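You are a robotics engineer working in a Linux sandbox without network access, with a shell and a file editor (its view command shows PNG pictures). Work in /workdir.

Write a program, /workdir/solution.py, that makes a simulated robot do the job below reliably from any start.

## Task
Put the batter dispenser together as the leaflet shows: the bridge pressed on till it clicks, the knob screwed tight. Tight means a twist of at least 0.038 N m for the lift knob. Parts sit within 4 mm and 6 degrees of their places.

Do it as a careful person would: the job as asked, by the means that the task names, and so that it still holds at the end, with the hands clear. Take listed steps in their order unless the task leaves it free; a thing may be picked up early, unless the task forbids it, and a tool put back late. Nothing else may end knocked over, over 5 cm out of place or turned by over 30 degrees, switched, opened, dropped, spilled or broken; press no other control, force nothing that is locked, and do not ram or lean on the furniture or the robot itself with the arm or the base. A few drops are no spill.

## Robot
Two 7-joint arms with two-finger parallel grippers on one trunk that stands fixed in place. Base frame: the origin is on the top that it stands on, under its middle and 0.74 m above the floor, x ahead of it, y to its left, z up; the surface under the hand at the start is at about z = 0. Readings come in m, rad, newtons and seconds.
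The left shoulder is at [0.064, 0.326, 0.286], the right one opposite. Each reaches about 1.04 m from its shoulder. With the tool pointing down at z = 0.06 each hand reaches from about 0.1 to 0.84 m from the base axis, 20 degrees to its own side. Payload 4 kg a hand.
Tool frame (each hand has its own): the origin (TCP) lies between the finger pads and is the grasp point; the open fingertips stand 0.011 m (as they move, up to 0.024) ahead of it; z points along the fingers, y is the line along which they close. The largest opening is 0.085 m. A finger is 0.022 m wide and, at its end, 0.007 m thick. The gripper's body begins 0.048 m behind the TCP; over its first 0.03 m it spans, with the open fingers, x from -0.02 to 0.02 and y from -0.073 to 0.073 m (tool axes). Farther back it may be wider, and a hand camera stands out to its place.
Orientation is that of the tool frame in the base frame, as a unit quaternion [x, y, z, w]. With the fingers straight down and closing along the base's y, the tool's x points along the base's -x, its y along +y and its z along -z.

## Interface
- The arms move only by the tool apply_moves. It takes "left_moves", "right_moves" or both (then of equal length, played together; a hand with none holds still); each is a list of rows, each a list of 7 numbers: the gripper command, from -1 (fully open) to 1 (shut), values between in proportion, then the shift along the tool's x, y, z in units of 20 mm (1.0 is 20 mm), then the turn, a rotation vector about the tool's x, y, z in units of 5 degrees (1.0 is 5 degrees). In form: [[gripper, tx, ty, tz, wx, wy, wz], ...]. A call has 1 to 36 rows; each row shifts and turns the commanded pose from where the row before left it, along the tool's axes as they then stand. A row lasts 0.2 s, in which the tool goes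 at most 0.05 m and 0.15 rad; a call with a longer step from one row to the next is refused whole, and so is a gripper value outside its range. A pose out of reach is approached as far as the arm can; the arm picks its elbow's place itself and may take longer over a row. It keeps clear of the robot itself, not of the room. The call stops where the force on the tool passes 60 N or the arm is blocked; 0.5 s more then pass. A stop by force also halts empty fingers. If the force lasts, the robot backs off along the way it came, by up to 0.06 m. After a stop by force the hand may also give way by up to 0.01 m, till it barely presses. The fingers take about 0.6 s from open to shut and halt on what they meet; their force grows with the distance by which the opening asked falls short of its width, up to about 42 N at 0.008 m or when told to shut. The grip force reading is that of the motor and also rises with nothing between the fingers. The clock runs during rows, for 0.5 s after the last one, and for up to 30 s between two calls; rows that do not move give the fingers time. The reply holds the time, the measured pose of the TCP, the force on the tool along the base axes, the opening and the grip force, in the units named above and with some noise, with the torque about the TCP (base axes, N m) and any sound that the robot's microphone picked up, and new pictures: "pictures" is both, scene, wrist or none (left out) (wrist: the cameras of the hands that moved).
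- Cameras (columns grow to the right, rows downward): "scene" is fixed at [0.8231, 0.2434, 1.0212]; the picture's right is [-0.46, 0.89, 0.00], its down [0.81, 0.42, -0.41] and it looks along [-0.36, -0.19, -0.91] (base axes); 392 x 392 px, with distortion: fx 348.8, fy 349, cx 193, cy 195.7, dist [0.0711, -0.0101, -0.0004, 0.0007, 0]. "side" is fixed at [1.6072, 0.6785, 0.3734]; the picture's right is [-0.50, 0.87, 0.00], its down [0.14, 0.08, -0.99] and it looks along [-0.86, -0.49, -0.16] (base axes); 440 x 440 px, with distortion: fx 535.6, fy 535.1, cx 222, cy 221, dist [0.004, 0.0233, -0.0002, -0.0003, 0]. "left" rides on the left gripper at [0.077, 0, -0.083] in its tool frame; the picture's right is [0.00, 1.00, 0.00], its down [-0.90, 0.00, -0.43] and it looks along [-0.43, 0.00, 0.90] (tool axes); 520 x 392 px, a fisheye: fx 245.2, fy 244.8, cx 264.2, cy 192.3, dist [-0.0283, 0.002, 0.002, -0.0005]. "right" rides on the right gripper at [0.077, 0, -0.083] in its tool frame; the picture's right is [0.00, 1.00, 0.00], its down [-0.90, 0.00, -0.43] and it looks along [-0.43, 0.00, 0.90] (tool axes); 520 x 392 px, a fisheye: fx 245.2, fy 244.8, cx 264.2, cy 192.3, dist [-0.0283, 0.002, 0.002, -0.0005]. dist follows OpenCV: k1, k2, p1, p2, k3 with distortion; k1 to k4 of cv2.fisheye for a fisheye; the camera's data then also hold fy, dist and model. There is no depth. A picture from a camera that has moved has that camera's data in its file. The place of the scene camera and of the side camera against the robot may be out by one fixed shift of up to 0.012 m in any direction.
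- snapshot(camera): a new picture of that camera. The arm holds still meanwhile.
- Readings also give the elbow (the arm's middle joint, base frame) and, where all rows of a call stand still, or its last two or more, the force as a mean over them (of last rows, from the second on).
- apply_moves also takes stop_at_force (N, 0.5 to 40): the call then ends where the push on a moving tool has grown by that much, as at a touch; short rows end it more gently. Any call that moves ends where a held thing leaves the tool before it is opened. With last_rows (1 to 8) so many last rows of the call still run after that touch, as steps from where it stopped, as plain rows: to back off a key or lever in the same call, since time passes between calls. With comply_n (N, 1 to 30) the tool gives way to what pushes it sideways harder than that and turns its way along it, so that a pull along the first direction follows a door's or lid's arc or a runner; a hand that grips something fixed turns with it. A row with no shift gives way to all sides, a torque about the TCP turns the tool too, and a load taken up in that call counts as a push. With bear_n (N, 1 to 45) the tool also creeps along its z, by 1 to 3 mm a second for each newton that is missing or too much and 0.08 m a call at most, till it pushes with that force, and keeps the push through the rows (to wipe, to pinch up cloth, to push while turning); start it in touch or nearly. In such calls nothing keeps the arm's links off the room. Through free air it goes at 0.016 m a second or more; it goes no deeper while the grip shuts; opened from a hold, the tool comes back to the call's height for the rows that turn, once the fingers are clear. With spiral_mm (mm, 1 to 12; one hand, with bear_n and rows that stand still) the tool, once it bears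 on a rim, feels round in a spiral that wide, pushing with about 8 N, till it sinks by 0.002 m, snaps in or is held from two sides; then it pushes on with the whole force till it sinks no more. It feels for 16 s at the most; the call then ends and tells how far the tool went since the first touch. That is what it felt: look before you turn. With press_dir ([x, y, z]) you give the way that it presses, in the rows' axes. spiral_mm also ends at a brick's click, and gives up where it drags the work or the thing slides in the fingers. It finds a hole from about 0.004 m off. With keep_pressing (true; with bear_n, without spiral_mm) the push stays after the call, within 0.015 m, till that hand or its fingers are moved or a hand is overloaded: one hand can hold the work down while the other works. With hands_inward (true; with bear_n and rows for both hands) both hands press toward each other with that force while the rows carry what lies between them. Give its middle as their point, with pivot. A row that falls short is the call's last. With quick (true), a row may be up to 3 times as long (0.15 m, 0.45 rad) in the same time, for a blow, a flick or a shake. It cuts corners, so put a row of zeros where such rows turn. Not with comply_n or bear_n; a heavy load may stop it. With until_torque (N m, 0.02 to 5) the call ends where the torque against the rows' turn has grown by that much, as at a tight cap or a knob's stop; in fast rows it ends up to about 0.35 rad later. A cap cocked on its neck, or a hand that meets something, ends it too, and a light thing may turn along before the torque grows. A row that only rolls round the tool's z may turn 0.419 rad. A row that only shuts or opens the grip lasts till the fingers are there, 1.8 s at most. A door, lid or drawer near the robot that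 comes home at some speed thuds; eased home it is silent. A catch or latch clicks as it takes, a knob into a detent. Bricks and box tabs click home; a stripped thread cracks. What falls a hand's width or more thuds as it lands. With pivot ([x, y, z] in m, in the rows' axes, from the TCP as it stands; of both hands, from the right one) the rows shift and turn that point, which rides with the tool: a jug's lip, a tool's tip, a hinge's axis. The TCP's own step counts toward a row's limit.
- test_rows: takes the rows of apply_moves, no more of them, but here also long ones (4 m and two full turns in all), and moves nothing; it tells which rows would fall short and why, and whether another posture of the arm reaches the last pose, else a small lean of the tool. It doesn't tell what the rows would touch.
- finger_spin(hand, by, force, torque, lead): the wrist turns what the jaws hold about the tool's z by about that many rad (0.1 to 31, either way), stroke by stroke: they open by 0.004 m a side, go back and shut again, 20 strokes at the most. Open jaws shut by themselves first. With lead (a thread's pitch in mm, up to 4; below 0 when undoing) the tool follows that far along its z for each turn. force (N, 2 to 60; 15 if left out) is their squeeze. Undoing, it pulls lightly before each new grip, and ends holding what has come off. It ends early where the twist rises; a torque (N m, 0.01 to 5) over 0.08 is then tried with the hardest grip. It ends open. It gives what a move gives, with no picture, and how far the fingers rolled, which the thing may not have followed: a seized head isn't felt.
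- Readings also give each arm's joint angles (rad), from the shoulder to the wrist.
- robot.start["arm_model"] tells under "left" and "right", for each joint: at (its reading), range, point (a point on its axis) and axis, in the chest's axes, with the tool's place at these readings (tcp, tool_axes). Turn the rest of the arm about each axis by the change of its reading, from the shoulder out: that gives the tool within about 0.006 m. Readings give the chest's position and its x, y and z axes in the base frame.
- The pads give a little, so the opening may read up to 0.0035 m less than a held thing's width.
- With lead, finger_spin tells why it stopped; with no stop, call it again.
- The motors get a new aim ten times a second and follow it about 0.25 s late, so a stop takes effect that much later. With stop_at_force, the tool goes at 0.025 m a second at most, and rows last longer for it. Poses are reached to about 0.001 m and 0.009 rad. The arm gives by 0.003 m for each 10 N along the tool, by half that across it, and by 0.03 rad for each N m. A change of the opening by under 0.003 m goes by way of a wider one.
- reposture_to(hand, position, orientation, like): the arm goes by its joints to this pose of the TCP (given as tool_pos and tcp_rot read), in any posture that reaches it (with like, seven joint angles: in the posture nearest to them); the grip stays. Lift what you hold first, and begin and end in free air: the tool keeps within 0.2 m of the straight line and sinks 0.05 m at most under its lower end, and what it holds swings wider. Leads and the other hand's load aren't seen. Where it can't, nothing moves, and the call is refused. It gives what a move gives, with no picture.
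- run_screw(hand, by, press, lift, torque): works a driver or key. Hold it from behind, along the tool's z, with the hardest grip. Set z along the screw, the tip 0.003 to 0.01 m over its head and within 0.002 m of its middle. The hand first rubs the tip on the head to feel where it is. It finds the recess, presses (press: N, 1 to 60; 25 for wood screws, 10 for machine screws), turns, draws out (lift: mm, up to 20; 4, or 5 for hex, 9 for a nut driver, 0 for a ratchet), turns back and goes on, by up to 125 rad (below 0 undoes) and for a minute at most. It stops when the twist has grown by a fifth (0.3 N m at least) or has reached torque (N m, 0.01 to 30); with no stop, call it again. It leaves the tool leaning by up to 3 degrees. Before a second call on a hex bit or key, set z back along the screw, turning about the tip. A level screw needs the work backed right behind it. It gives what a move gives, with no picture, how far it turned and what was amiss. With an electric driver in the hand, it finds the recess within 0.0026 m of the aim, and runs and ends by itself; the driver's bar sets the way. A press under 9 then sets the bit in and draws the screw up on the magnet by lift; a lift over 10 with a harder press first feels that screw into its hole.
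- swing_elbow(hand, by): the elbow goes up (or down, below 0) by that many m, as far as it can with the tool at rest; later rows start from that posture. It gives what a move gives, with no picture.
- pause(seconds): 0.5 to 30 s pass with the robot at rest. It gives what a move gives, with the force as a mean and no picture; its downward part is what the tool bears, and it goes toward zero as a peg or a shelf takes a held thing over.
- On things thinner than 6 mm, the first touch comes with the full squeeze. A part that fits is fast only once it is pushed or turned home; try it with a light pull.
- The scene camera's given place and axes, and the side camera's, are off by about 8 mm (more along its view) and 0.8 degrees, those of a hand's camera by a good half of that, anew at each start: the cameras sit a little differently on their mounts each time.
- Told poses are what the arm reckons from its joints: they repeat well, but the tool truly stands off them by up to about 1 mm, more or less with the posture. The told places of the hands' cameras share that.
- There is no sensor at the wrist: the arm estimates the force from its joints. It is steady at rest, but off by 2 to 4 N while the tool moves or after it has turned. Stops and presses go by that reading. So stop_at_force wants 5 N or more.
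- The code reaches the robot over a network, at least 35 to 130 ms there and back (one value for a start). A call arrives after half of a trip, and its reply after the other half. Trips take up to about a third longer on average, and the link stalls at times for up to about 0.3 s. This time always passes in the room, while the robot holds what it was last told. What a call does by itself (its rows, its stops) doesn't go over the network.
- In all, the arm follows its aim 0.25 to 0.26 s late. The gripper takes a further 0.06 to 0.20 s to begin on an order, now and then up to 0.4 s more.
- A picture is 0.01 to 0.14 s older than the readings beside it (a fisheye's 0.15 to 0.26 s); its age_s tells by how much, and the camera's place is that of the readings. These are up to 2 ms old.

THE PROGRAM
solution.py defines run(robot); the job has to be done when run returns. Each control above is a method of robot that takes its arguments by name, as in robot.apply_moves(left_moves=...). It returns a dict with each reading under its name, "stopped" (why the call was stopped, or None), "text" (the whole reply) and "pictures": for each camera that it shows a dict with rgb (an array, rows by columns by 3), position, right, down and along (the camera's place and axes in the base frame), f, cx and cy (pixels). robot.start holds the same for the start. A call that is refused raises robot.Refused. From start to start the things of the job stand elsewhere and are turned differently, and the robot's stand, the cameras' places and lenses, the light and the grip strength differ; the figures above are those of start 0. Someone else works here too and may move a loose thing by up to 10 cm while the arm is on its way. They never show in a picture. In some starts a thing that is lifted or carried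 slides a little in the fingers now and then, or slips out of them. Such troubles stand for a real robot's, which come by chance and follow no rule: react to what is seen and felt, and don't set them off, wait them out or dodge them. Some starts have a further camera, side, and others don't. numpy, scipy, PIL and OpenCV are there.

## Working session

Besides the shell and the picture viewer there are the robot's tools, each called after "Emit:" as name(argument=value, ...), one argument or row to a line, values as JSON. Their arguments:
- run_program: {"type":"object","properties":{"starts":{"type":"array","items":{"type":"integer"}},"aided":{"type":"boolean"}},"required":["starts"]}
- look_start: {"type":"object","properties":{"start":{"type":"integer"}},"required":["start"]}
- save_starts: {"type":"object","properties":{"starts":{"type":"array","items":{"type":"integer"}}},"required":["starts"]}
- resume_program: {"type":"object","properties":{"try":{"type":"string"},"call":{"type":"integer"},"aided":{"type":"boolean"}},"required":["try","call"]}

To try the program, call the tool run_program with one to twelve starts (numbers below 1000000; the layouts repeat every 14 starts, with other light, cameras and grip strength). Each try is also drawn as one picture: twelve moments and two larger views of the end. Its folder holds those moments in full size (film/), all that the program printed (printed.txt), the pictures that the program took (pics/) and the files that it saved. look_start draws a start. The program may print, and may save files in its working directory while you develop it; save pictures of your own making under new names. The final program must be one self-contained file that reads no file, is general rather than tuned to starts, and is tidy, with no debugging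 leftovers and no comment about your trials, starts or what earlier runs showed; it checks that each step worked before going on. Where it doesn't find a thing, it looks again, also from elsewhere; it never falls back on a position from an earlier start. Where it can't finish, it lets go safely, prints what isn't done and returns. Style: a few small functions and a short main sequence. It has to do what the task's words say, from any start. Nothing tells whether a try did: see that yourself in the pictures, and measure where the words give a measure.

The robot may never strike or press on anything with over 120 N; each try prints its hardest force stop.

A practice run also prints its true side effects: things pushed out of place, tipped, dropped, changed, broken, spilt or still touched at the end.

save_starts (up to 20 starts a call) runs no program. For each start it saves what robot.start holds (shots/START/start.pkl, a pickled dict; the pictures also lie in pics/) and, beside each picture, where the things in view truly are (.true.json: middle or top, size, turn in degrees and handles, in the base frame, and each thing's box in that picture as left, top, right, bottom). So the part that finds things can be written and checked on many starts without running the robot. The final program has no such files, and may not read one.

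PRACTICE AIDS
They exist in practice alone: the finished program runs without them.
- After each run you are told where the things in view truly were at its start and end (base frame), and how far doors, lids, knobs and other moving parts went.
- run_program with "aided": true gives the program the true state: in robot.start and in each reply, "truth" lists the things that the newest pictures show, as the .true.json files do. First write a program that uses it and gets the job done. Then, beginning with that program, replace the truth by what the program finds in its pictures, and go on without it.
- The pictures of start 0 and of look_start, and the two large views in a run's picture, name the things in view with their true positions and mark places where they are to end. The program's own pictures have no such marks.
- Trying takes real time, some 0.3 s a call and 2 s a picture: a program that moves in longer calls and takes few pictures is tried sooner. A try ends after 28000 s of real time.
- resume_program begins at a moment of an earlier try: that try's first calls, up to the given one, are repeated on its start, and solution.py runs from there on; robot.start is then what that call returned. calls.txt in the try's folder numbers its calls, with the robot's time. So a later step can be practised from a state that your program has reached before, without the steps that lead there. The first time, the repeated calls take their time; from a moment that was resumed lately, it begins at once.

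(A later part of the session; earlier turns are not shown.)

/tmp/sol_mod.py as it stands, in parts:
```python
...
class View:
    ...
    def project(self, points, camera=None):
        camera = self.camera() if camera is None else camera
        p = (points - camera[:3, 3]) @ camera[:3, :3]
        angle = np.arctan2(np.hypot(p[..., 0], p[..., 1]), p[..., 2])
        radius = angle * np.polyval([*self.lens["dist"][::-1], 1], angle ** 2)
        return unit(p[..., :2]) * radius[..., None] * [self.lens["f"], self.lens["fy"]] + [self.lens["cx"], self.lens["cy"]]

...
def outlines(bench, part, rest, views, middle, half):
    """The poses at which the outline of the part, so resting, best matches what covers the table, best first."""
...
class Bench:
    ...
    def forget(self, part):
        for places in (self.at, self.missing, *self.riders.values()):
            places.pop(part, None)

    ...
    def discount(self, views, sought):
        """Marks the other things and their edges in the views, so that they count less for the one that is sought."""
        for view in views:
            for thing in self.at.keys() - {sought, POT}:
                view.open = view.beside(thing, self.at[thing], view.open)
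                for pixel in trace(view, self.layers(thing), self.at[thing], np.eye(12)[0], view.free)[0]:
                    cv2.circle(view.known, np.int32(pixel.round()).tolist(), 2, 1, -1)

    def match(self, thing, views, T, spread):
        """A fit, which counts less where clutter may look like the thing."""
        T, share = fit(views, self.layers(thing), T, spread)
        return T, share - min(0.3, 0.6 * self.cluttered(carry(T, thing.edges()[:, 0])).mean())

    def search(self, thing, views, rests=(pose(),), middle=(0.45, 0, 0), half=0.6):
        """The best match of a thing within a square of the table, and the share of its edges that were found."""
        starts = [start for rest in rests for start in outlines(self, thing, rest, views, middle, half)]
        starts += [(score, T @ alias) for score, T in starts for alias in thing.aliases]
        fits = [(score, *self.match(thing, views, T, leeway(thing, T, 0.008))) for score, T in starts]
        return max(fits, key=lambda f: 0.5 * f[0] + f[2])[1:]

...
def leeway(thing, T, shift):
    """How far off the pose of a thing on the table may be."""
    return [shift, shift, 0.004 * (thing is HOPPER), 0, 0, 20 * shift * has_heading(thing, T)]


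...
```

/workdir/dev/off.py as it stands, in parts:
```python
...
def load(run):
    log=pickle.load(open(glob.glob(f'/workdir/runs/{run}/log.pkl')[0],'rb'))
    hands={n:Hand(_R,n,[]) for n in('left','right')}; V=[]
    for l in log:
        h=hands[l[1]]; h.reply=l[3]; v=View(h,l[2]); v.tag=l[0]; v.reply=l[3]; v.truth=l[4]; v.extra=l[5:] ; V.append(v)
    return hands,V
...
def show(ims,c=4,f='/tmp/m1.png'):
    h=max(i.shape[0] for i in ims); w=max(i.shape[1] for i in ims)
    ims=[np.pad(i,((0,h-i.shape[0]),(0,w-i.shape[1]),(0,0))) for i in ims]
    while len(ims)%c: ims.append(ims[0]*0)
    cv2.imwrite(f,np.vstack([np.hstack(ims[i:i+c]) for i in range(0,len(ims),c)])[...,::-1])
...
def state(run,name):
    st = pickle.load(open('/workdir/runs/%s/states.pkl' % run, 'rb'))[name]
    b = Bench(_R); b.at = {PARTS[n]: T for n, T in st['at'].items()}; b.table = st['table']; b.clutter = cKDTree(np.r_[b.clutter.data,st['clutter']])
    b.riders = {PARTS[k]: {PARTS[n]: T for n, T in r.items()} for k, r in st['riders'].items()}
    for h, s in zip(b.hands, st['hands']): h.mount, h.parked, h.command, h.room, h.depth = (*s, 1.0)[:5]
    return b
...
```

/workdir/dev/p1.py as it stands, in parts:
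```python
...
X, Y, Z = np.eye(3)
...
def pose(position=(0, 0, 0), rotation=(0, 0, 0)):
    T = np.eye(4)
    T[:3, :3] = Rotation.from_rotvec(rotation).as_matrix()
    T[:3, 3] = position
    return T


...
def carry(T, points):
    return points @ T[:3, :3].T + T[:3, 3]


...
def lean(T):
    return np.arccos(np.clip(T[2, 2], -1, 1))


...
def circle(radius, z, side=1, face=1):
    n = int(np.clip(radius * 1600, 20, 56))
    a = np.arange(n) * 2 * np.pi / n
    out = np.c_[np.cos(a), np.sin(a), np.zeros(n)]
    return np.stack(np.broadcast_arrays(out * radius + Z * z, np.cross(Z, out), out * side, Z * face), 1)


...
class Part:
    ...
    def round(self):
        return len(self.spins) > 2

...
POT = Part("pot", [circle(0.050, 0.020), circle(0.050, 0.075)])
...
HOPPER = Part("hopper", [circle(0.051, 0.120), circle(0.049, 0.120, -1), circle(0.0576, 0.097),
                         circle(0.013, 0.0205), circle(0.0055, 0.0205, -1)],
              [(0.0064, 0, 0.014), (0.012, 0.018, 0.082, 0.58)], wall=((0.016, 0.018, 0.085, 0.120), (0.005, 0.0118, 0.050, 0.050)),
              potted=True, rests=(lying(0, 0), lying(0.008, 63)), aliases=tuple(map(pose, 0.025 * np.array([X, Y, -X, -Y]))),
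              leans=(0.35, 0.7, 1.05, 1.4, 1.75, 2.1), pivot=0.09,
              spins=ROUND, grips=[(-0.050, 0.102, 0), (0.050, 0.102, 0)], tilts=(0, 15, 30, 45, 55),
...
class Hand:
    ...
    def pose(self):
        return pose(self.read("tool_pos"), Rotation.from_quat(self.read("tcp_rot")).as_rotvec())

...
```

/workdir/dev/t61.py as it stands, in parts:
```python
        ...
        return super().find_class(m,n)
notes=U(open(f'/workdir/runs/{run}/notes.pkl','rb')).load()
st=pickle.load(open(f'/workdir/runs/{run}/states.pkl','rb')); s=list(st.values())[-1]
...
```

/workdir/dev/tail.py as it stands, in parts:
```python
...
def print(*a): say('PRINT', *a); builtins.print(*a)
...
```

```bash
cd /workdir/dev; ./dq 044_start125 230 | head -150 | grep -v "^far\|^plan" ; grep "   truth" ../runs/044_start125/dev.txt | uniq
```

```text
drops {'rod': [4], 'hoop': [3]}
== note_clutter from call 54
== cup from call 54
gripped cup #69 220s r [0.2975 0.133  0.0325] F [-1.2  1.1 -0.9] M 0.090 w 0.0491 43.0 true [0.297, 0.132, 0.015] [0.0, 0.03] -70.0 0
in hand cup #82 v19 0.48 err(1.8 1.2 4.7) tilt 0.4/0 d [ 0.9 -0.5 -0.2] [ 0.  -0.2 -0. ]
stuck cup #84 248s r [0.4838 0.0215 0.0485] F [-0.1  0.2  1. ] M 0.140 w 0.0491 43.6 true [0.483, 0.021, 0.027] [0.012, 0.042] -127.0 0 off [-0.1 -0.2  4.7]
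stuck cup #87 252s r [0.4839 0.0214 0.0486] F [ 1.3 -1.1  1.9] M -0.050 w 0.0491 43.3 true [0.483, 0.021, 0.027] [0.012, 0.042] -127.0 0 off [-0.  -0.3  4.8]
stuck cup #90 255s r [0.4857 0.0216 0.0487] F [-0.2  0.7  2.2] M 0.060 w 0.0491 43.1 true [0.485, 0.022, 0.027] [0.012, 0.043] -127.0 1 off [ 0.3 -0.1  4.9]
stuck cup #93 259s r [0.4837 0.0217 0.0506] F [-0.1  0.3  0.9] M 0.000 w 0.0491 43.3 true [0.483, 0.022, 0.029] [0.014, 0.044] -127.0 0 off [1.3 0.  6.8]
stuck cup #96 263s r [0.4843 0.0204 0.0488] F [2.7 1.3 1.3] M 0.030 w 0.0491 43.1 true [0.484, 0.021, 0.027] [0.012, 0.042] -127.0 0 off [0.4 0.2 5. ]
stuck cup #99 266s r [0.4845 0.0228 0.0486] F [-0.6 -0.4  1.5] M 0.170 w 0.0491 43.8 true [0.484, 0.023, 0.027] [0.012, 0.042] -127.0 0 off [ 0.6 -0.4  4.8]
stuck cup #102 270s r [0.4859 0.0212 0.0504] F [ 0.  -0.9  0.6] M 0.050 w 0.0491 43.4 true [0.485, 0.021, 0.029] [0.014, 0.044] -127.0 0 off [-1.  -0.6  6.6]
stuck cup #105 273s r [0.4811 0.0218 0.0546] F [-1.6  0.9  0.9] M 0.090 w 0.0491 43.4 true [0.481, 0.022, 0.033] [0.018, 0.048] -127.0 0 off [ 0.2  0.2 10.8]
stuck cup #108 277s r [0.489  0.0224 0.0545] F [ 0.1  0.9 -0.2] M 0.210 w 0.0491 43.2 true [0.488, 0.022, 0.033] [0.018, 0.048] -127.0 0 off [ 0.6  0.6 10.7]
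stuck cup #111 280s r [0.4798 0.0212 0.0548] F [-0.9  0.1  2.1] M 0.020 w 0.0491 43.4 true [0.479, 0.021, 0.033] [0.018, 0.049] -127.0 1 off [ 0.4 -0.4 11. ]
PRINT Trying again: the cup does not go in.
in hand cup #122 v21 0.82 err(1.6 0.4 1.5) tilt 0.5/0 d [ 0.2 -0.   3.9] [ 0.  -0.4  0. ]
down cup #124 304s r [0.4847 0.0222 0.0487] F [-2.3  0.5  4.1] M 0.040 w 0.0491 43.3 true [0.484, 0.022, 0.027] [0.012, 0.043] -127.0 1 off [1.  0.6 1. ]
seat cup #135 v23 0.84 err(0.5 1.0 -1.7) tilt 0.5/0
== hoop from call 135
gripped hoop #149 343s r [0.6319 0.0462 0.0341] F [-0.7  1.1 -2. ] M -0.140 w 0.0281 43.6 true [0.693, 0.057, 0.017] [0.0, 0.034] 100.0 0
   INJECTED DROP [0.6062, 0.0294, 0.2448]
PRINT Trying again: the hoop slipped out.
near hoop #171 v29 0.96 err(-0.4 0.9 -2.3 0.5d) tilt 1.2/0
gripped hoop #185 415s r [0.6184 0.0341 0.0356] F [ 0.6 -1.5 -0.3] M -0.010 w 0.0281 43.4 true [0.678, 0.044, 0.017] [0.0, 0.034] 100.0 0
   #187 417s apply_moves gripped hoop stopped in row 2 (right hand): the held thing left the tool; the commanded pose is now the measured one
PRINT Trying again: the hoop slipped out.
near hoop #204 v35 0.96 err(-0.1 0.9 -2.8 0.9d) tilt 1.3/0
locate hoop #214 v37 0.68 err(0.3 -0.6 0.0 -97.7d) tilt 0.0/0
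locate hoop #222 v38 0.64 err(0.7 -0.5 0.0 -97.8d) tilt 0.0/0
locate hoop #225 v39 0.62 err(0.9 -0.8 0.0 -97.9d) tilt 0.0/0
gripped hoop #230 500s l [0.6803 0.0563 0.0353] F [ 0.4 -0.8  0.3] M -0.010 w 0.0 35.3 true [0.673, -0.027, 0.017] [0.0, 0.034] 105.0 0
PRINT Trying again: the fingers missed the hoop.
near hoop #247 v43 0.83 err(1.2 -0.6 11.2 -134.4d) tilt 176.3/0
locate hoop #253 v44 0.45 err(2.3 0.1 11.2 -134.7d) tilt 176.3/0
PRINT Trying again: the hoop is not where it was.
near hoop #270 v48 0.83 err(1.2 -0.8 11.4 146.6d) tilt 176.7/0
locate hoop #276 v49 0.49 err(3.5 9.5 21.0 -175.8d) tilt 169.0/0
PRINT Trying again: the hoop is not where it was.
near hoop #293 v53 0.73 err(0.3 -0.8 -1.5 117.6d) tilt 2.1/0
gripped hoop #308 684s r [ 0.6818 -0.0364  0.0942] F [ 0.2 -0.2  0.8] M 0.030 w 0.0 35.8 true [0.673, -0.027, 0.017] [0.0, 0.034] 105.0 0
PRINT Trying again: the fingers missed the hoop.
near hoop #325 v59 0.91 err(0.1 1.6 -1.8 0.9d) tilt 1.4/0
gripped hoop #339 749s r [ 0.6101 -0.0433  0.0376] F [-1.7 -2.8 -0.6] M 0.020 w 0.0281 43.5 true [0.672, -0.027, 0.017] [0.0, 0.034] 105.0 0
in hand hoop #351 v63 0.87 err(0.6 1.1 -1.1 0.5d) tilt 1.8/1 d [0.6 0.2 0.5] [-0.  -1.6 -0.1]
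down hoop #354 782s r [ 0.4274 -0.0378  0.1777] F [ 0.2 -2.4  4.1] M 0.000 w 0.0281 44.0 true [0.472, 0.009, 0.158] [0.14, 0.176] 136.0 1 off [0.3 0.7 0.5]
seat hoop #365 v65 0.87 err(0.3 0.4 -0.2 0.7d) tilt 1.1/1
== hopper from call 365
locate hopper #371 v66 0.33 ERR[ 95. 109.  27.] lean 0/63
PRINT Trying again: the hopper is not where it was.
near hopper #388 v70 0.86 ERR[-1.  2.  1.] lean 64/63
gripped hopper #402 861s r [ 0.8214 -0.1349  0.093 ] F [0.6 1.9 0.5] M -0.190 w 0.0055 42.1 true [0.763, -0.131, 0.036] [-0.046, 0.118] -35.0 62
in hand hopper #413 v73 0.68 err(0.2 1.7 6.3) tilt 0.4/5 d [-1.2 -1.8  0.1] [0.1 0.  0.1]
down hopper #416 903s r [0.5115 0.0643 0.1804] F [-0.8 -0.6 -0.1] M 0.150 w 0.0055 41.4 true [0.485, 0.02, 0.116] [0.051, 0.182] -67.0 4 off [1.2 0.3 3.9]
seat hopper #428 v75 0.92 err(0.0 0.3 0.2) tilt 0.7/1
== rod from call 428
gripped rod #442 939s r [ 0.309  -0.0284  0.1621] F [-0.7  1.2  1.4] M 0.070 w 0.0055 42.4 true [0.308, -0.029, 0.096] [0.008, 0.184] -173.0 0
   INJECTED DROP [0.3913, -0.0353, 0.3642]
PRINT Trying again: the rod slipped out.
near rod #464 v81 0.44 err(67.7 -185.5 -81.3) tilt 93.2/0
near rod #505 v93 0.44 err(-56.3 39.6 2.6) tilt 12.1/0
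PRINT Trying again: the rod was not found.
near rod #522 v97 0.42 err(253.4 -194.7 -82.0) tilt 90.9/0
near rod #563 v109 0.57 err(-390.8 519.1 -86.8) tilt 93.1/0
near rod #577 v113 0.54 err(-392.9 502.6 -64.8) tilt 87.4/0
PRINT Trying again: the hand did not get to the rod.
near rod #593 v117 0.32 err(-62.9 75.8 -6.5) tilt 29.5/0
   REFUSED reposture_to near rod it found no way there; nothing moved {'position': array([0.38, 0.22, 0.5 ]), 'like': array([ 0.33,  0.1 ,  0.  ,  1.13,  0.  ,  1.91, -2.43])} [0.298, -0.08, 0.002, 0.503, 0.274, 1.534, -0.124]
   REFUSED reposture_to near rod it found no way there; nothing moved {'position': array([0.46, 0.24, 0.67]), 'like': array([ 0.32,  0.02,  0.  ,  0.81,  0.14,  1.73, -1.27])} [0.298, -0.08, 0.002, 0.503, 0.274, 1.534, -0.124]
   REFUSED reposture_to near rod it found no way there; nothing moved {'position': array([0.46, 0.27, 0.77]), 'like': array([ 0.31, -0.03,  0.  ,  0.64,  0.21,  1.64, -0.7 ])} [0.298, -0.08, 0.002, 0.503, 0.274, 1.534, -0.124]
   REFUSED reposture_to near rod it found no way there; nothing moved {'position': array([0.46, 0.28, 0.82]), 'like': array([ 0.3 , -0.05,  0.  ,  0.56,  0.24,  1.6 , -0.41])} [0.298, -0.08, 0.002, 0.503, 0.274, 1.534, -0.124]
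   REFUSED reposture_to near rod it found no way there; nothing moved {'position': array([0.45, 0.29, 0.85]), 'like': array([ 0.3 , -0.06,  0.  ,  0.52,  0.26,  1.57, -0.26])} [0.298, -0.08, 0.002, 0.503, 0.274, 1.534, -0.124]
   REFUSED reposture_to near rod it found no way there; nothing moved {'position': array([0.46, 0.28, 0.82]), 'like': array([ 0.3 , -0.05,  0.  ,  0.56,  0.24,  1.6 , -0.41])} [0.29, -0.063, -0.007, 0.534, 0.26, 1.564, -0.265]
   REFUSED reposture_to near rod it found no way there; nothing moved {'position': array([0.46, 0.27, 0.77]), 'like': array([ 0.31, -0.03,  0.  ,  0.64,  0.21,  1.64, -0.7 ])} [-0.021, -0.045, -0.255, 0.562, 0.176, 1.587, -0.38]
   REFUSED reposture_to near rod it found no way there; nothing moved {'position': array([0.46, 0.28, 0.8 ]), 'like': array([ 0.31, -0.04,  0.  ,  0.6 ,  0.23,  1.62, -0.55])} [-0.021, -0.045, -0.255, 0.562, 0.176, 1.587, -0.38]
   REFUSED reposture_to near rod it found no way there; nothing moved {'position': array([0.46, 0.27, 0.77]), 'like': array([ 0.31, -0.03,  0.  ,  0.64,  0.21,  1.64, -0.7 ])} [-0.417, -0.035, -0.604, 0.599, 0.115, 1.602, -0.506]
   REFUSED reposture_to near rod it found no way there; nothing moved {'position': array([0.46, 0.24, 0.67]), 'like': array([ 0.32,  0.02,  0.  ,  0.81,  0.14,  1.73, -1.27])} [-1.436, -0.101, -1.29, 0.623, -0.208, 1.642, -0.517]
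   REFUSED reposture_to near rod it found no way there; nothing moved {'position': array([0.47, 0.26, 0.72]), 'like': array([ 0.31, -0.  ,  0.  ,  0.72,  0.17,  1.69, -0.98])} [-1.436, -0.101, -1.29, 0.623, -0.208, 1.642, -0.517]
   REFUSED reposture_to near rod it found no way there; nothing moved {'position': array([0.47, 0.26, 0.74]), 'like': array([ 0.31, -0.02,  0.  ,  0.68,  0.19,  1.66, -0.84])} [-1.436, -0.101, -1.29, 0.623, -0.208, 1.642, -0.517]
   REFUSED reposture_to near rod it found no way there; nothing moved {'position': array([0.47, 0.26, 0.72]), 'like': array([ 0.31, -0.  ,  0.  ,  0.72,  0.17,  1.69, -0.98])} [-1.59, -0.131, -1.346, 0.635, -0.304, 1.677, -0.564]
   REFUSED reposture_to near rod it found no way there; nothing moved {'position': array([0.46, 0.24, 0.67]), 'like': array([ 0.32,  0.02,  0.  ,  0.81,  0.14,  1.73, -1.27])} [-1.639, -0.152, -1.342, 0.654, -0.353, 1.698, -0.602]
   REFUSED reposture_to near rod it found no way there; nothing moved {'position': array([0.46, 0.25, 0.69]), 'like': array([ 0.31,  0.01,  0.  ,  0.77,  0.16,  1.71, -1.13])} [-1.639, -0.152, -1.342, 0.654, -0.353, 1.698, -0.602]
   REFUSED reposture_to near rod it found no way there; nothing moved {'position': array([0.46, 0.24, 0.67]), 'like': array([ 0.32,  0.02,  0.  ,  0.81,  0.14,  1.73, -1.27])} [-1.639, -0.152, -1.342, 0.653, -0.353, 1.7, -0.6]
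   REFUSED reposture_to near rod it found no way there; nothing moved {'position': array([0.38, 0.22, 0.5 ]), 'like': array([ 0.33,  0.1 ,  0.  ,  1.13,  0.  ,  1.91, -2.43])} [-1.628, -0.154, -1.332, 0.66, -0.353, 1.7, -0.613]
   REFUSED reposture_to near rod it found no way there; nothing moved {'position': array([0.43, 0.23, 0.57]), 'like': array([ 0.32,  0.06,  0.  ,  0.97,  0.07,  1.82, -1.85])} [-1.628, -0.154, -1.332, 0.66, -0.353, 1.7, -0.613]
   REFUSED reposture_to near rod it found no way there; nothing moved {'position': array([0.45, 0.24, 0.62]), 'like': array([ 0.32,  0.04,  0.  ,  0.89,  0.1 ,  1.78, -1.56])} [-1.628, -0.154, -1.332, 0.66, -0.353, 1.7, -0.613]
   REFUSED reposture_to near rod it found no way there; nothing moved {'position': array([0.45, 0.24, 0.64]), 'like': array([ 0.32,  0.03,  0.  ,  0.85,  0.12,  1.75, -1.42])} [-1.628, -0.154, -1.332, 0.66, -0.353, 1.7, -0.613]
   REFUSED reposture_to near rod it found no way there; nothing moved {'position': array([0.45, 0.24, 0.62]), 'like': array([ 0.32,  0.04,  0.  ,  0.89,  0.1 ,  1.78, -1.56])} [-1.628, -0.154, -1.332, 0.66, -0.353, 1.7, -0.613]
   REFUSED reposture_to near rod it found no way there; nothing moved {'position': array([0.43, 0.23, 0.57]), 'like': array([ 0.32,  0.06,  0.  ,  0.97,  0.07,  1.82, -1.85])} [-1.641, -0.168, -1.33, 0.682, -0.363, 1.717, -0.681]
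   REFUSED reposture_to near rod it found no way there; nothing moved {'position': array([0.44, 0.23, 0.59]), 'like': array([ 0.32,  0.05,  0.  ,  0.93,  0.09,  1.8 , -1.71])} [-1.641, -0.168, -1.33, 0.682, -0.363, 1.717, -0.681]
   REFUSED reposture_to near rod it found no way there; nothing moved {'position': array([0.43, 0.23, 0.57]), 'like': array([ 0.32,  0.06,  0.  ,  0.97,  0.07,  1.82, -1.85])} [-1.813, -0.298, -1.384, 0.878, -0.476, 1.878, -1.234]
   REFUSED reposture_to near rod it found no way there; nothing moved {'position': array([0.38, 0.22, 0.5 ]), 'like': array([ 0.33,  0.1 ,  0.  ,  1.13,  0.  ,  1.91, -2.43])} [-1.82, -0.3, -1.388, 0.878, -0.482, 1.883, -1.241]
   REFUSED reposture_to near rod it found no way there; nothing moved {'position': array([0.41, 0.22, 0.53]), 'like': array([ 0.33,  0.08,  0.  ,  1.05,  0.03,  1.87, -2.14])} [-1.82, -0.3, -1.388, 0.878, -0.482, 1.883, -1.241]
   REFUSED reposture_to near rod it found no way there; nothing moved {'position': array([0.42, 0.23, 0.55]), 'like': array([ 0.33,  0.07,  0.  ,  1.01,  0.05,  1.84, -2.  ])} [-1.82, -0.3, -1.388, 0.878, -0.482, 1.883, -1.241]
   REFUSED reposture_to near rod it found no way there; nothing moved {'position': array([0.41, 0.22, 0.53]), 'like': array([ 0.33,  0.08,  0.  ,  1.05,  0.03,  1.87, -2.14])} [-1.813, -0.3, -1.382, 0.885, -0.48, 1.878, -1.241]
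   REFUSED reposture_to near rod it found no way there; nothing moved {'position': array([0.38, 0.22, 0.5 ]), 'like': array([ 0.33,  0.1 ,  0.  ,  1.13,  0.  ,  1.91, -2.43])} [-1.813, -0.3, -1.382, 0.885, -0.48, 1.878, -1.241]
   REFUSED reposture_to near rod it found no way there; nothing moved {'position': array([0.39, 0.22, 0.52]), 'like': array([ 0.33,  0.09,  0.  ,  1.09,  0.02,  1.89, -2.29])} [-1.813, -0.3, -1.382, 0.885, -0.48, 1.878, -1.241]
   REFUSED reposture_to near rod it found no way there; nothing moved {'position': array([0.38, 0.22, 0.5 ]), 'like': array([ 0.33,  0.1 ,  0.  ,  1.13,  0.  ,  1.91, -2.43])} [-1.813, -0.3, -1.382, 0.885, -0.48, 1.878, -1.241]
   REFUSED reposture_to near rod it found no way there; nothing moved {'position': array([0.38, 0.22, 0.5 ]), 'like': array([ 0.33,  0.1 ,  0.  ,  1.13,  0.  ,  1.91, -2.43])} [-1.813, -0.3, -1.382, 0.885, -0.48, 1.878, -1.241]
   REFUSED reposture_to near rod it found no way there; nothing moved {'position': array([0.38, 0.22, 0.5 ]), 'like': array([ 0.33,  0.1 ,  0.  ,  1.13,  0.  ,  1.91, -2.43])} [-0.73, -0.077, -0.693, 0.991, -0.225, 1.892, -1.838]
   REFUSED reposture_to near rod it found no way there; nothing moved {'position': array([0.38, 0.25, 0.55]), 'like': array([-0.2 ,  0.  , -0.35,  1.07, -0.12,  1.9 , -2.13])} [-0.73, -0.077, -0.693, 0.991, -0.225, 1.892, -1.838]
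   REFUSED reposture_to near rod it found no way there; nothing moved {'position': array([0.38, 0.25, 0.55]), 'like': array([-0.2 ,  0.  , -0.35,  1.07, -0.12,  1.9 , -2.13])} [-0.438, -0.033, -0.494, 1.023, -0.168, 1.901, -1.991]
   REFUSED reposture_to near rod it found no way there; nothing moved {'position': array([0.38, 0.25, 0.57]), 'like': array([-0.34, -0.02, -0.43,  1.05, -0.15,  1.9 , -2.06])} [-0.438, -0.033, -0.494, 1.023, -0.168, 1.901, -1.991]
   REFUSED reposture_to near rod it found no way there; nothing moved {'position': array([0.38, 0.25, 0.55]), 'like': array([-0.2 ,  0.  , -0.35,  1.07, -0.12,  1.9 , -2.13])} [-1.778, -0.283, -1.215, 1.033, -0.562, 2.047, -1.632]
   REFUSED reposture_to near rod it found no way there; nothing moved {'position': array([0.38, 0.22, 0.5 ]), 'like': array([ 0.33,  0.1 ,  0.  ,  1.13,  0.  ,  1.91, -2.43])} [-1.794, -0.283, -1.227, 1.033, -0.565, 2.049, -1.642]
   REFUSED reposture_to near rod it found no way there; nothing moved {'position': array([0.38, 0.24, 0.53]), 'like': array([ 0.06,  0.05, -0.17,  1.1 , -0.06,  1.91, -2.28])} [-1.794, -0.283, -1.227, 1.033, -0.565, 2.049, -1.642]
   REFUSED reposture_to near rod it found no way there; nothing moved {'position': array([0.38, 0.24, 0.54]), 'like': array([-0.07,  0.03, -0.26,  1.08, -0.09,  1.91, -2.21])} [-1.794, -0.283, -1.227, 1.033, -0.565, 2.049, -1.642]
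   REFUSED reposture_to near rod it found no way there; nothing moved {'position': array([0.38, 0.24, 0.53]), 'like': array([ 0.06,  0.05, -0.17,  1.1 , -0.06,  1.91, -2.28])} [-1.806, -0.284, -1.243, 1.03, -0.562, 2.054, -1.642]
   REFUSED reposture_to near rod it found no way there; nothing moved {'position': array([0.38, 0.22, 0.5 ]), 'like': array([ 0.33,  0.1 ,  0.  ,  1.13,  0.  ,  1.91, -2.43])} [-1.815, -0.297, -1.248, 1.035, -0.562, 2.056, -1.653]
   REFUSED reposture_to near rod it found no way there; nothing moved {'position': array([0.38, 0.23, 0.51]), 'like': array([ 0.2 ,  0.08, -0.09,  1.11, -0.03,  1.91, -2.36])} [-1.815, -0.297, -1.248, 1.035, -0.562, 2.056, -1.653]
   REFUSED reposture_to near rod it found no way there; nothing moved {'position': array([0.38, 0.22, 0.5 ]), 'like': array([ 0.33,  0.1 ,  0.  ,  1.13,  0.  ,  1.91, -2.43])} [-1.815, -0.297, -1.248, 1.035, -0.562, 2.056, -1.653]
PRINT Trying again: the left arm found no way.
   REFUSED reposture_to near rod it found no way there; nothing moved {'position': array([-0.01,  0.3 ,  0.33]), 'like': array([ 1.57,  1.  , -0.84,  0.22,  0.68,  2.  , -0.13])} [1.18, 1.042, -1.611, 0.48, 1.342, 2.053, 0.194]
   REFUSED reposture_to near rod it found no way there; nothing moved {'position': array([0.06, 0.3 , 0.33]), 'like': array([ 1.39,  1.01, -1.23,  0.34,  1.01,  2.  ,  0.04])} [1.18, 1.042, -1.611, 0.48, 1.342, 2.053, 0.194]
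   REFUSED reposture_to near rod it found no way there; nothing moved {'position': array([0.11, 0.3 , 0.33]), 'like': array([ 1.28,  1.02, -1.42,  0.41,  1.18,  2.  ,  0.12])} [1.18, 1.042, -1.611, 0.48, 1.342, 2.053, 0.194]
   REFUSED reposture_to near rod it found no way there; nothing moved {'position': array([0.13, 0.3 , 0.33]), 'like': array([ 1.23,  1.03, -1.52,  0.45,  1.26,  2.  ,  0.16])} [1.18, 1.042, -1.611, 0.48, 1.342, 2.053, 0.194]
   REFUSED reposture_to near rod it found no way there; nothing moved {'position': array([0.11, 0.3 , 0.33]), 'like': array([ 1.28,  1.02, -1.42,  0.41,  1.18,  2.  ,  0.12])} [1.185, 1.042, -1.607, 0.473, 1.342, 2.053, 0.195]
   REFUSED reposture_to near rod it found no way there; nothing moved {'position': array([0.06, 0.3 , 0.33]), 'like': array([ 1.39,  1.01, -1.23,  0.34,  1.01,  2.  ,  0.04])} [1.183, 1.042, -1.609, 0.475, 1.342, 2.053, 0.195]
   truth {'name': 'drip cup', 'centre': [0.479, 0.021, 0.038], 'size': [0.05, 0.05, 0.03], 'yaw': -127.0, 'tilt': 1, 'foot_top_z': [0.023, 0.054]}
   truth {'name': 'drip cup', 'centre': [0.48, 0.02, 0.298], 'size': [0.05, 0.05, 0.03], 'yaw': -127.0, 'tilt': 1, 'foot_top_z': [0.283, 0.313]}
   truth {'name': 'hoop bracket', 'centre': [0.678, 0.044, 0.017], 'size': [0.118, 0.153, 0.034], 'yaw': 100.0, 'tilt': 0, 'foot_top_z': [0.0, 0.034]}
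   truth {'name': 'hoop bracket', 'centre': [0.676, 0.046, 0.017], 'size': [0.118, 0.153, 0.034], 'yaw': 100.0, 'tilt': 0, 'foot_top_z': [0.0, 0.034]}
   truth {'name': 'hoop bracket', 'centre': [0.673, -0.027, 0.017], 'size': [0.118, 0.153, 0.034], 'yaw': 105.0, 'tilt': 0, 'foot_top_z': [0.0, 0.034]}
   truth {'name': 'batter hopper', 'centre': [0.766, -0.134, 0.035], 'size': [0.114, 0.114, 0.12], 'yaw': -9.0, 'tilt': 63, 'foot_top_z': [-0.057, 0.126]}
   truth {'name': 'valve rod', 'centre': [0.391, -0.036, 0.088], 'size': [0.022, 0.022, 0.176], 'yaw': -173.0, 'tilt': 0, 'foot_top_z': [0.0, 0.176]}
```

```bash
cd /workdir/dev; ./dq 044_start122 200 | grep -v "^plan\|REFUSED" | sed -n 14,60p ; grep "   truth" ../runs/044_start122/dev.txt | uniq; ./dv 044_start112 200 | grep -A6 "gripped knob" | head -12; cat t61.py; python - <<'EOF'
from off import *
ims=[]
for run,ids,name in (('044_start114',(19,20,21,22),'cup'),('044_start125',(37,40,42,43),'hoop'),('044_start122',(-1,-2,-3,-4),'rod')):
    h,V=load(run)
    if name=='rod':
        N=pickle.load(open(f'/workdir/runs/{run}/notes.pkl','rb')); j=[n[2] for n in N if n[0]=='last' and n[1]=='rod'][0]; ids=range(j-3,j+1); print(j)
    for i in ids:
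        im=V[i].lens['rgb'].copy(); cv2.putText(im,run[-3:]+' '+str(i),(70,20),0,.6,(255,255,0),2); ims.append(im[:,60:460])
show(ims)
EOF
```

```text
gripped hopper #155 381s l [ 0.8816 -0.0333  0.1353] F [-1.  -0.2  0.7] M 0.070 w 0.0057 21.2 true [0.912, 0.003, 0.069] [0.009, 0.129] -173.0 0
   INJECTED DROP [0.8566, -0.0203, 0.3373]
PRINT Trying again: the hopper slipped out.
far hopper #176 v33 0.35 err(-264.5 -209.1 -11.1) tilt 0.0/0
near hopper #176 v33 0.38 err(-267.4 -207.3 -13.2) tilt 4.0/0
far hopper #216 v45 0.33 err(-263.7 -210.2 -11.1) tilt 0.0/0
near hopper #216 v45 0.36 err(-263.7 -207.2 -12.8) tilt 3.3/0
PRINT Trying again: the hopper was not found.
far hopper #232 v49 0.35 err(-262.5 -207.0 -11.9) tilt 0.0/0
near hopper #232 v49 0.50 err(-26.3 47.3 -2.5) tilt 12.5/0
far hopper #272 v61 0.35 err(-262.0 -206.9 -12.3) tilt 0.0/0
near hopper #272 v61 0.84 err(10.3 16.5 -21.2) tilt 61.3/0
locate hopper #278 v62 0.32 err(44.9 -4.1 -0.0) tilt 63.0/0
PRINT Trying again: the hopper is not where it was.
far hopper #295 v66 0.03 err(-74.4 -49.4 -7.3) tilt 0.0/0
near hopper #295 v66 0.00 err(-61.1 -48.9 -16.3) tilt 5.1/0
far hopper #335 v78 0.92 err(0.1 -4.2 -1.8) tilt 0.0/0
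near hopper #335 v78 0.94 err(-3.6 -1.0 0.4) tilt 2.5/0
gripped hopper #350 773s r [ 0.8837 -0.0388  0.1357] F [ 1.1  0.3 -0.7] M -0.100 w 0.0057 21.6 true [0.903, 0.005, 0.07] [0.009, 0.131] -175.0 1
in hand hopper #361 v82 0.95 err(0.8 -1.3 -0.5) tilt 0.7/1 d [-0.7  3.3  0.1] [ 0.4 -0.3  0.4]
locate stand #361 v82 1.00 err(0.8 -1.1 0.0 -1.0d) tilt 0.0/0
down hopper #364 819s r [ 0.4313 -0.1153  0.1801] F [0.8 1.1 3.1] M -0.220 w 0.0057 21.6 true [0.452, -0.072, 0.114] [0.054, 0.174] -178.0 0 off [-0.6  0.9 -0.1]
seat hopper #375 v84 0.92 err(-0.7 -1.0 -0.1) tilt 0.4/1
== rod from call 375
gripped rod #391 861s l [ 0.2018 -0.1419  0.1616] F [-0.3  0.   0.4] M -0.190 w 0.0057 21.2 true [0.202, -0.142, 0.096] [0.008, 0.184] -170.0 0
   INJECTED DROP [0.3972, -0.1085, 0.3641]
PRINT Trying again: the rod slipped out.
far rod #414 v90 0.41 ERR[ -70. -159. -169.] lean 93/93
near rod #414 v90 0.45 ERR[ -69. -160. -174.] lean 95/93
far rod #454 v102 0.33 ERR[ 336.  457. -169.] lean 93/93
near rod #454 v102 0.45 ERR[ 338.  459. -177.] lean 94/93
PRINT Trying again: the rod was not found.
far rod #470 v106 0.42 ERR[-128. -159. -169.] lean 93/93
near rod #470 v106 0.45 ERR[-127. -159. -170.] lean 89/93
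far rod #510 v118 0.37 ERR[ 376.  459. -169.] lean 93/93
near rod #510 v118 0.46 ERR[ 387.  459. -174.] lean 96/93
PRINT Trying again: the rod was not found.
far rod #526 v122 0.39 ERR[-128. -159. -169.] lean 93/93
near rod #526 v122 0.44 ERR[-127. -159. -169.] lean 90/93
far rod #566 v134 0.31 ERR[ 285.  457. -169.] lean 93/93
near rod #566 v134 0.36 ERR[ 373.  453. -179.] lean 103/93
PRINT Trying again: the rod was not found.
far rod #582 v138 0.40 ERR[-127. -159. -169.] lean 93/93
near rod #582 v138 0.46 ERR[-127. -159. -170.] lean 89/93
far rod #622 v150 0.38 ERR[ 342.  457. -169.] lean 93/93
near rod #622 v150 0.42 ERR[ 349.  453. -177.] lean 92/93
PRINT Trying again: the rod was not found.
   truth {'name': 'batter hopper', 'centre': [0.903, 0.007, 0.069], 'size': [0.114, 0.114, 0.12], 'yaw': -175.0, 'tilt': 0, 'foot_top_z': [0.009, 0.129]}
   truth {'name': 'valve rod', 'centre': [0.488, -0.064, 0.176], 'size': [0.022, 0.022, 0.176], 'yaw': -59.0, 'tilt': 93, 'foot_top_z': [0.156, 0.195]}
gripped knob #387 799s l [ 0.139  -0.0907  0.0602] F [ 0.4 -0.9 -0.8] M 0.050 w 0.0289 32.7 true [0.138, -0.091, 0.04] [0.026, 0.054] -175.0 0
   INJECTED DROP [0.1398, -0.0907, 0.1197]
PRINT Trying again: the knob slipped out.
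   truth {'name': 'lift knob', 'centre': [0.147, -0.078, 0.044], 'size': [0.03, 0.03, 0.028], 'yaw': 10.0, 'tilt': 156, 'foot_top_z': [0.022, 0.065]}
last knob #408 v62 0.00 ERR[ -7. -13.  56.] lean 0/156
far knob #408 v62 0.39 ERR[-150. -271.  -29.] lean 90/156
near knob #408 v62 0.79 ERR[-0. -2. -8.] lean 6/156
--
gripped knob #448 901s l [ 0.1456 -0.0789  0.0531] F [ 0.6 -1.  -0.8] M 0.030 w 0.0316 32.8 true [0.147, -0.077, 0.043] [0.023, 0.064] 9.0 158
low way knob #450 903s l [ 0.1518 -0.0784  0.1134] F [-1.4 -0.6 -1. ] M 0.090 w 0.0316 33.0 true [0.153, -0.076, 0.104] [0.083, 0.124] 9.0 158 off [-141.   -49.8 -185.6]
in hand knob #459 v72 0.48 ERR[ -2.  -1. -11.] lean 0/163 d [ 1.5 -0.   0.1] [ 0.  -0.1  0. ]
locate stand #459 v72 0.82 err(0.6 3.2 0.0 -1.4d) tilt 0.0/0
from off import *
import types
run=sys.argv[1]; 
hands,V=load(run)
class U(pickle.Unpickler):
    def find_class(s,m,n):
        if m.startswith(('<run','__main__','solution')): return getattr(sol_mod,n)
        return super().find_class(m,n)
notes=U(open(f'/workdir/runs/{run}/notes.pkl','rb')).load()
st=pickle.load(open(f'/workdir/runs/{run}/states.pkl','rb')); s=list(st.values())[-1]
for h,x in zip(hands.values(),s['hands']): h.mount=x[0]
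ims=[]
for spec in sys.argv[2:]:
    tag,v,n=spec.split(':'); v=int(v)
    for t,name,k,a in notes:
        if t==tag and k==v:
            print(t,name,k,a[0][:3,3],a[1])
            for w in V[v-int(n)+1:v+1]:
                ims.append(overlay(w,[(PARTS[name],I4)],a[0],size=400)); print(len(trace(w,[(PARTS[name],I4)],a[0],np.eye(12)[0],w.free)[0]))
show(ims)
90
```

View /tmp/m1.png

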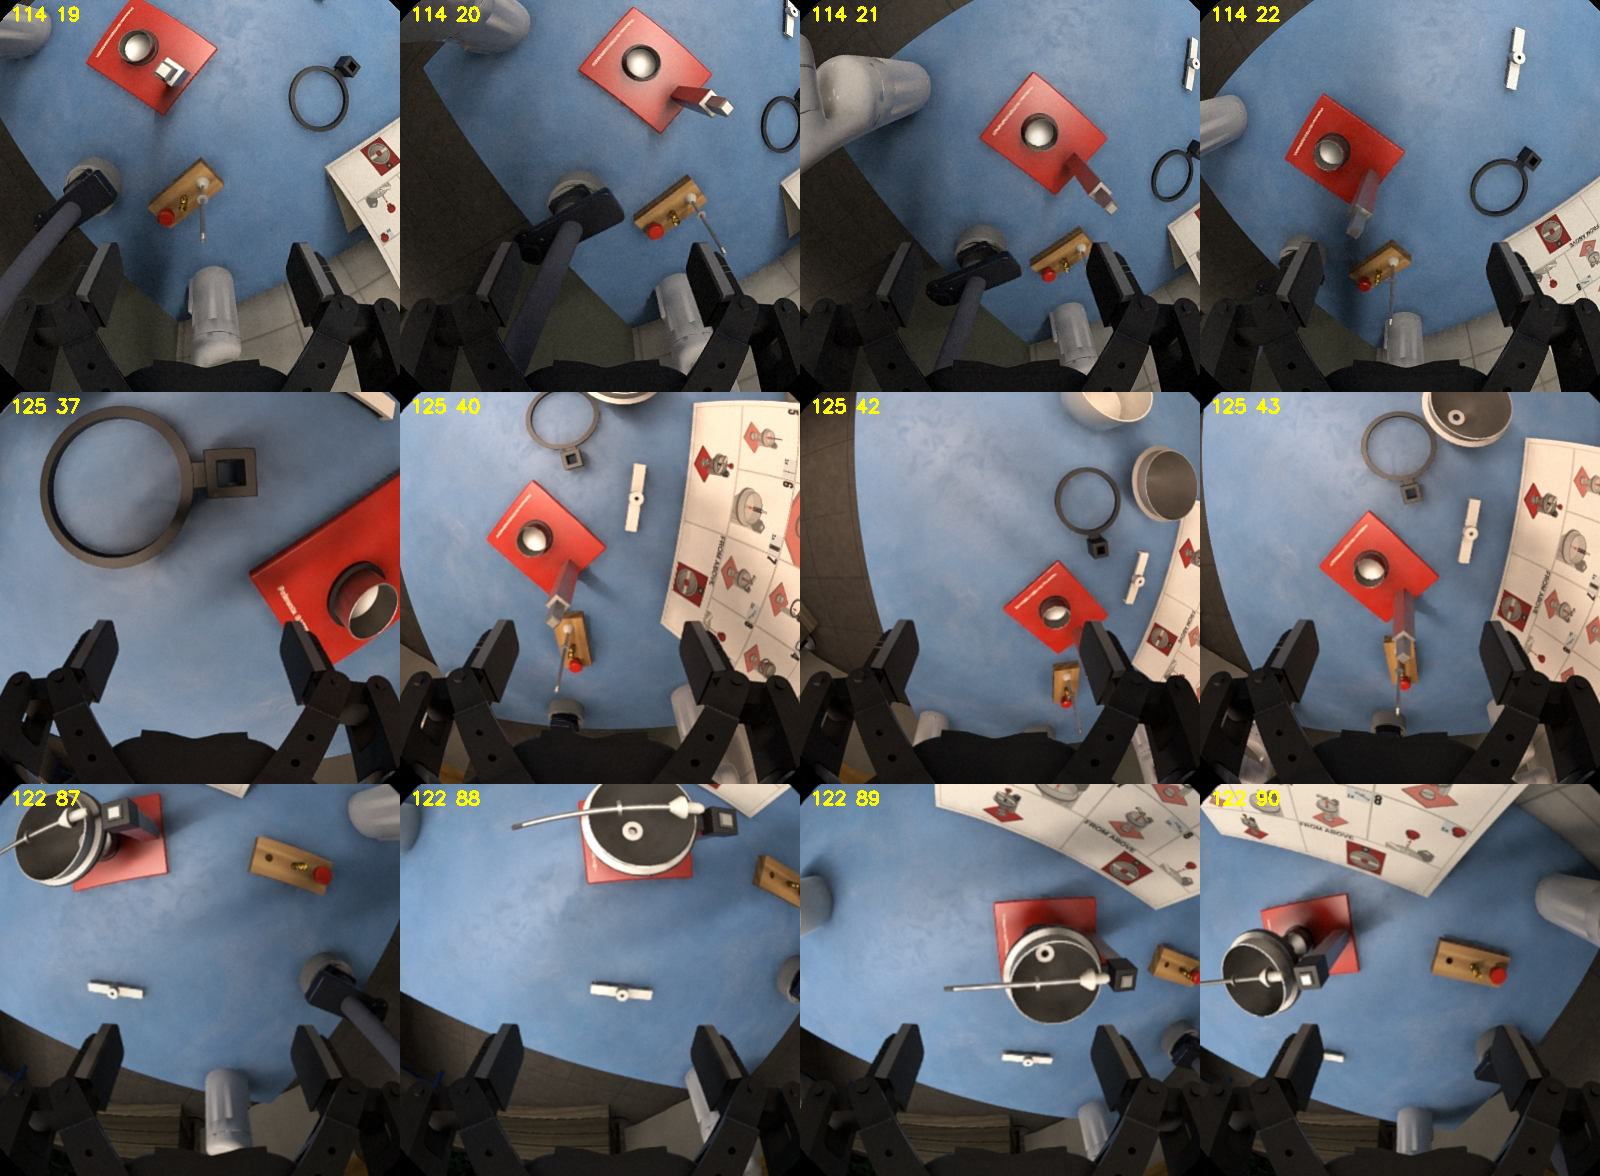

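```bash
cd /workdir/dev; cat > t69.py <<'EOF'
from off import *
run='044_start122'; hands,V=load(run); b=state(run,'hopper'); st=pickle.load(open(f'/workdir/runs/{run}/states.pkl','rb'))
for h,s in zip(hands.values(),st['hopper']['hands']): h.mount=s[0]
b.at[POT]=pose(b.at[HOPPER][:3,3]*[1,1,0]); b.taken_from[HOPPER]=b.at[HOPPER]; b.forget(HOPPER)
U=pose([.903,.007,.009])
ims=[]
for i in list(range(30,34))+list(range(34,42)):
    im=V[i].lens['rgb'].copy(); u=V[i].project(carry(U,Z[None]*.12))[0]; cv2.circle(im,(int(u[0]),int(u[1])),4,(0,255,0),2); cv2.putText(im,str(i),(70,20),0,.6,(255,255,0),2); ims.append(im[:,60:460])
show(ims)
vs=V[34:42]
for d in (0,1):
    if d: b.discount(vs,HOPPER)
    T,s=b.search(HOPPER,vs,HOPPER.rests); print(T[:3,3],lean(T),s)
    for r in HOPPER.rests: print([(round(float(sc),2),T[:2,3].round(2)) for sc,T in outlines(b,HOPPER,r,vs,np.array([.45,0,0]),.6)])
    print(b.match(HOPPER,vs,U,leeway(HOPPER,U,.008))[1], b.match(HOPPER,V[30:34],U,leeway(HOPPER,U,.008))[1])
EOF
python t69.py
```

```text
[0.9012 0.0043 0.0086] 0.0 0.8327702702702703
[(0.59, array([-0.06,  0.33])), (0.55, array([0.91, 0.  ])), (0.45, array([-0.1,  0. ])), (0.44, array([-0.06, -0.32])), (0.43, array([-0.08, -0.08]))]
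[(0.67, array([ 0.22, -0.16])), (0.62, array([0.99, 0.  ])), (0.57, array([0.01, 0.34])), (0.51, array([ 0.86, -0.43])), (0.47, array([ 0.27, -0.18]))]
0.8141891891891891 0.0
[0.9012 0.0043 0.0086] 0.0 0.8327702702702703
[(0.59, array([-0.06,  0.33])), (0.55, array([0.91, 0.  ])), (0.45, array([-0.1,  0. ])), (0.44, array([-0.06, -0.32])), (0.43, array([-0.08, -0.08]))]
[(0.62, array([0.99, 0.  ])), (0.57, array([0.01, 0.34])), (0.51, array([ 0.86, -0.43])), (0.45, array([-0.11, -0.08])), (0.43, array([-0.09, -0.44]))]
0.8141891891891891 0.0
```

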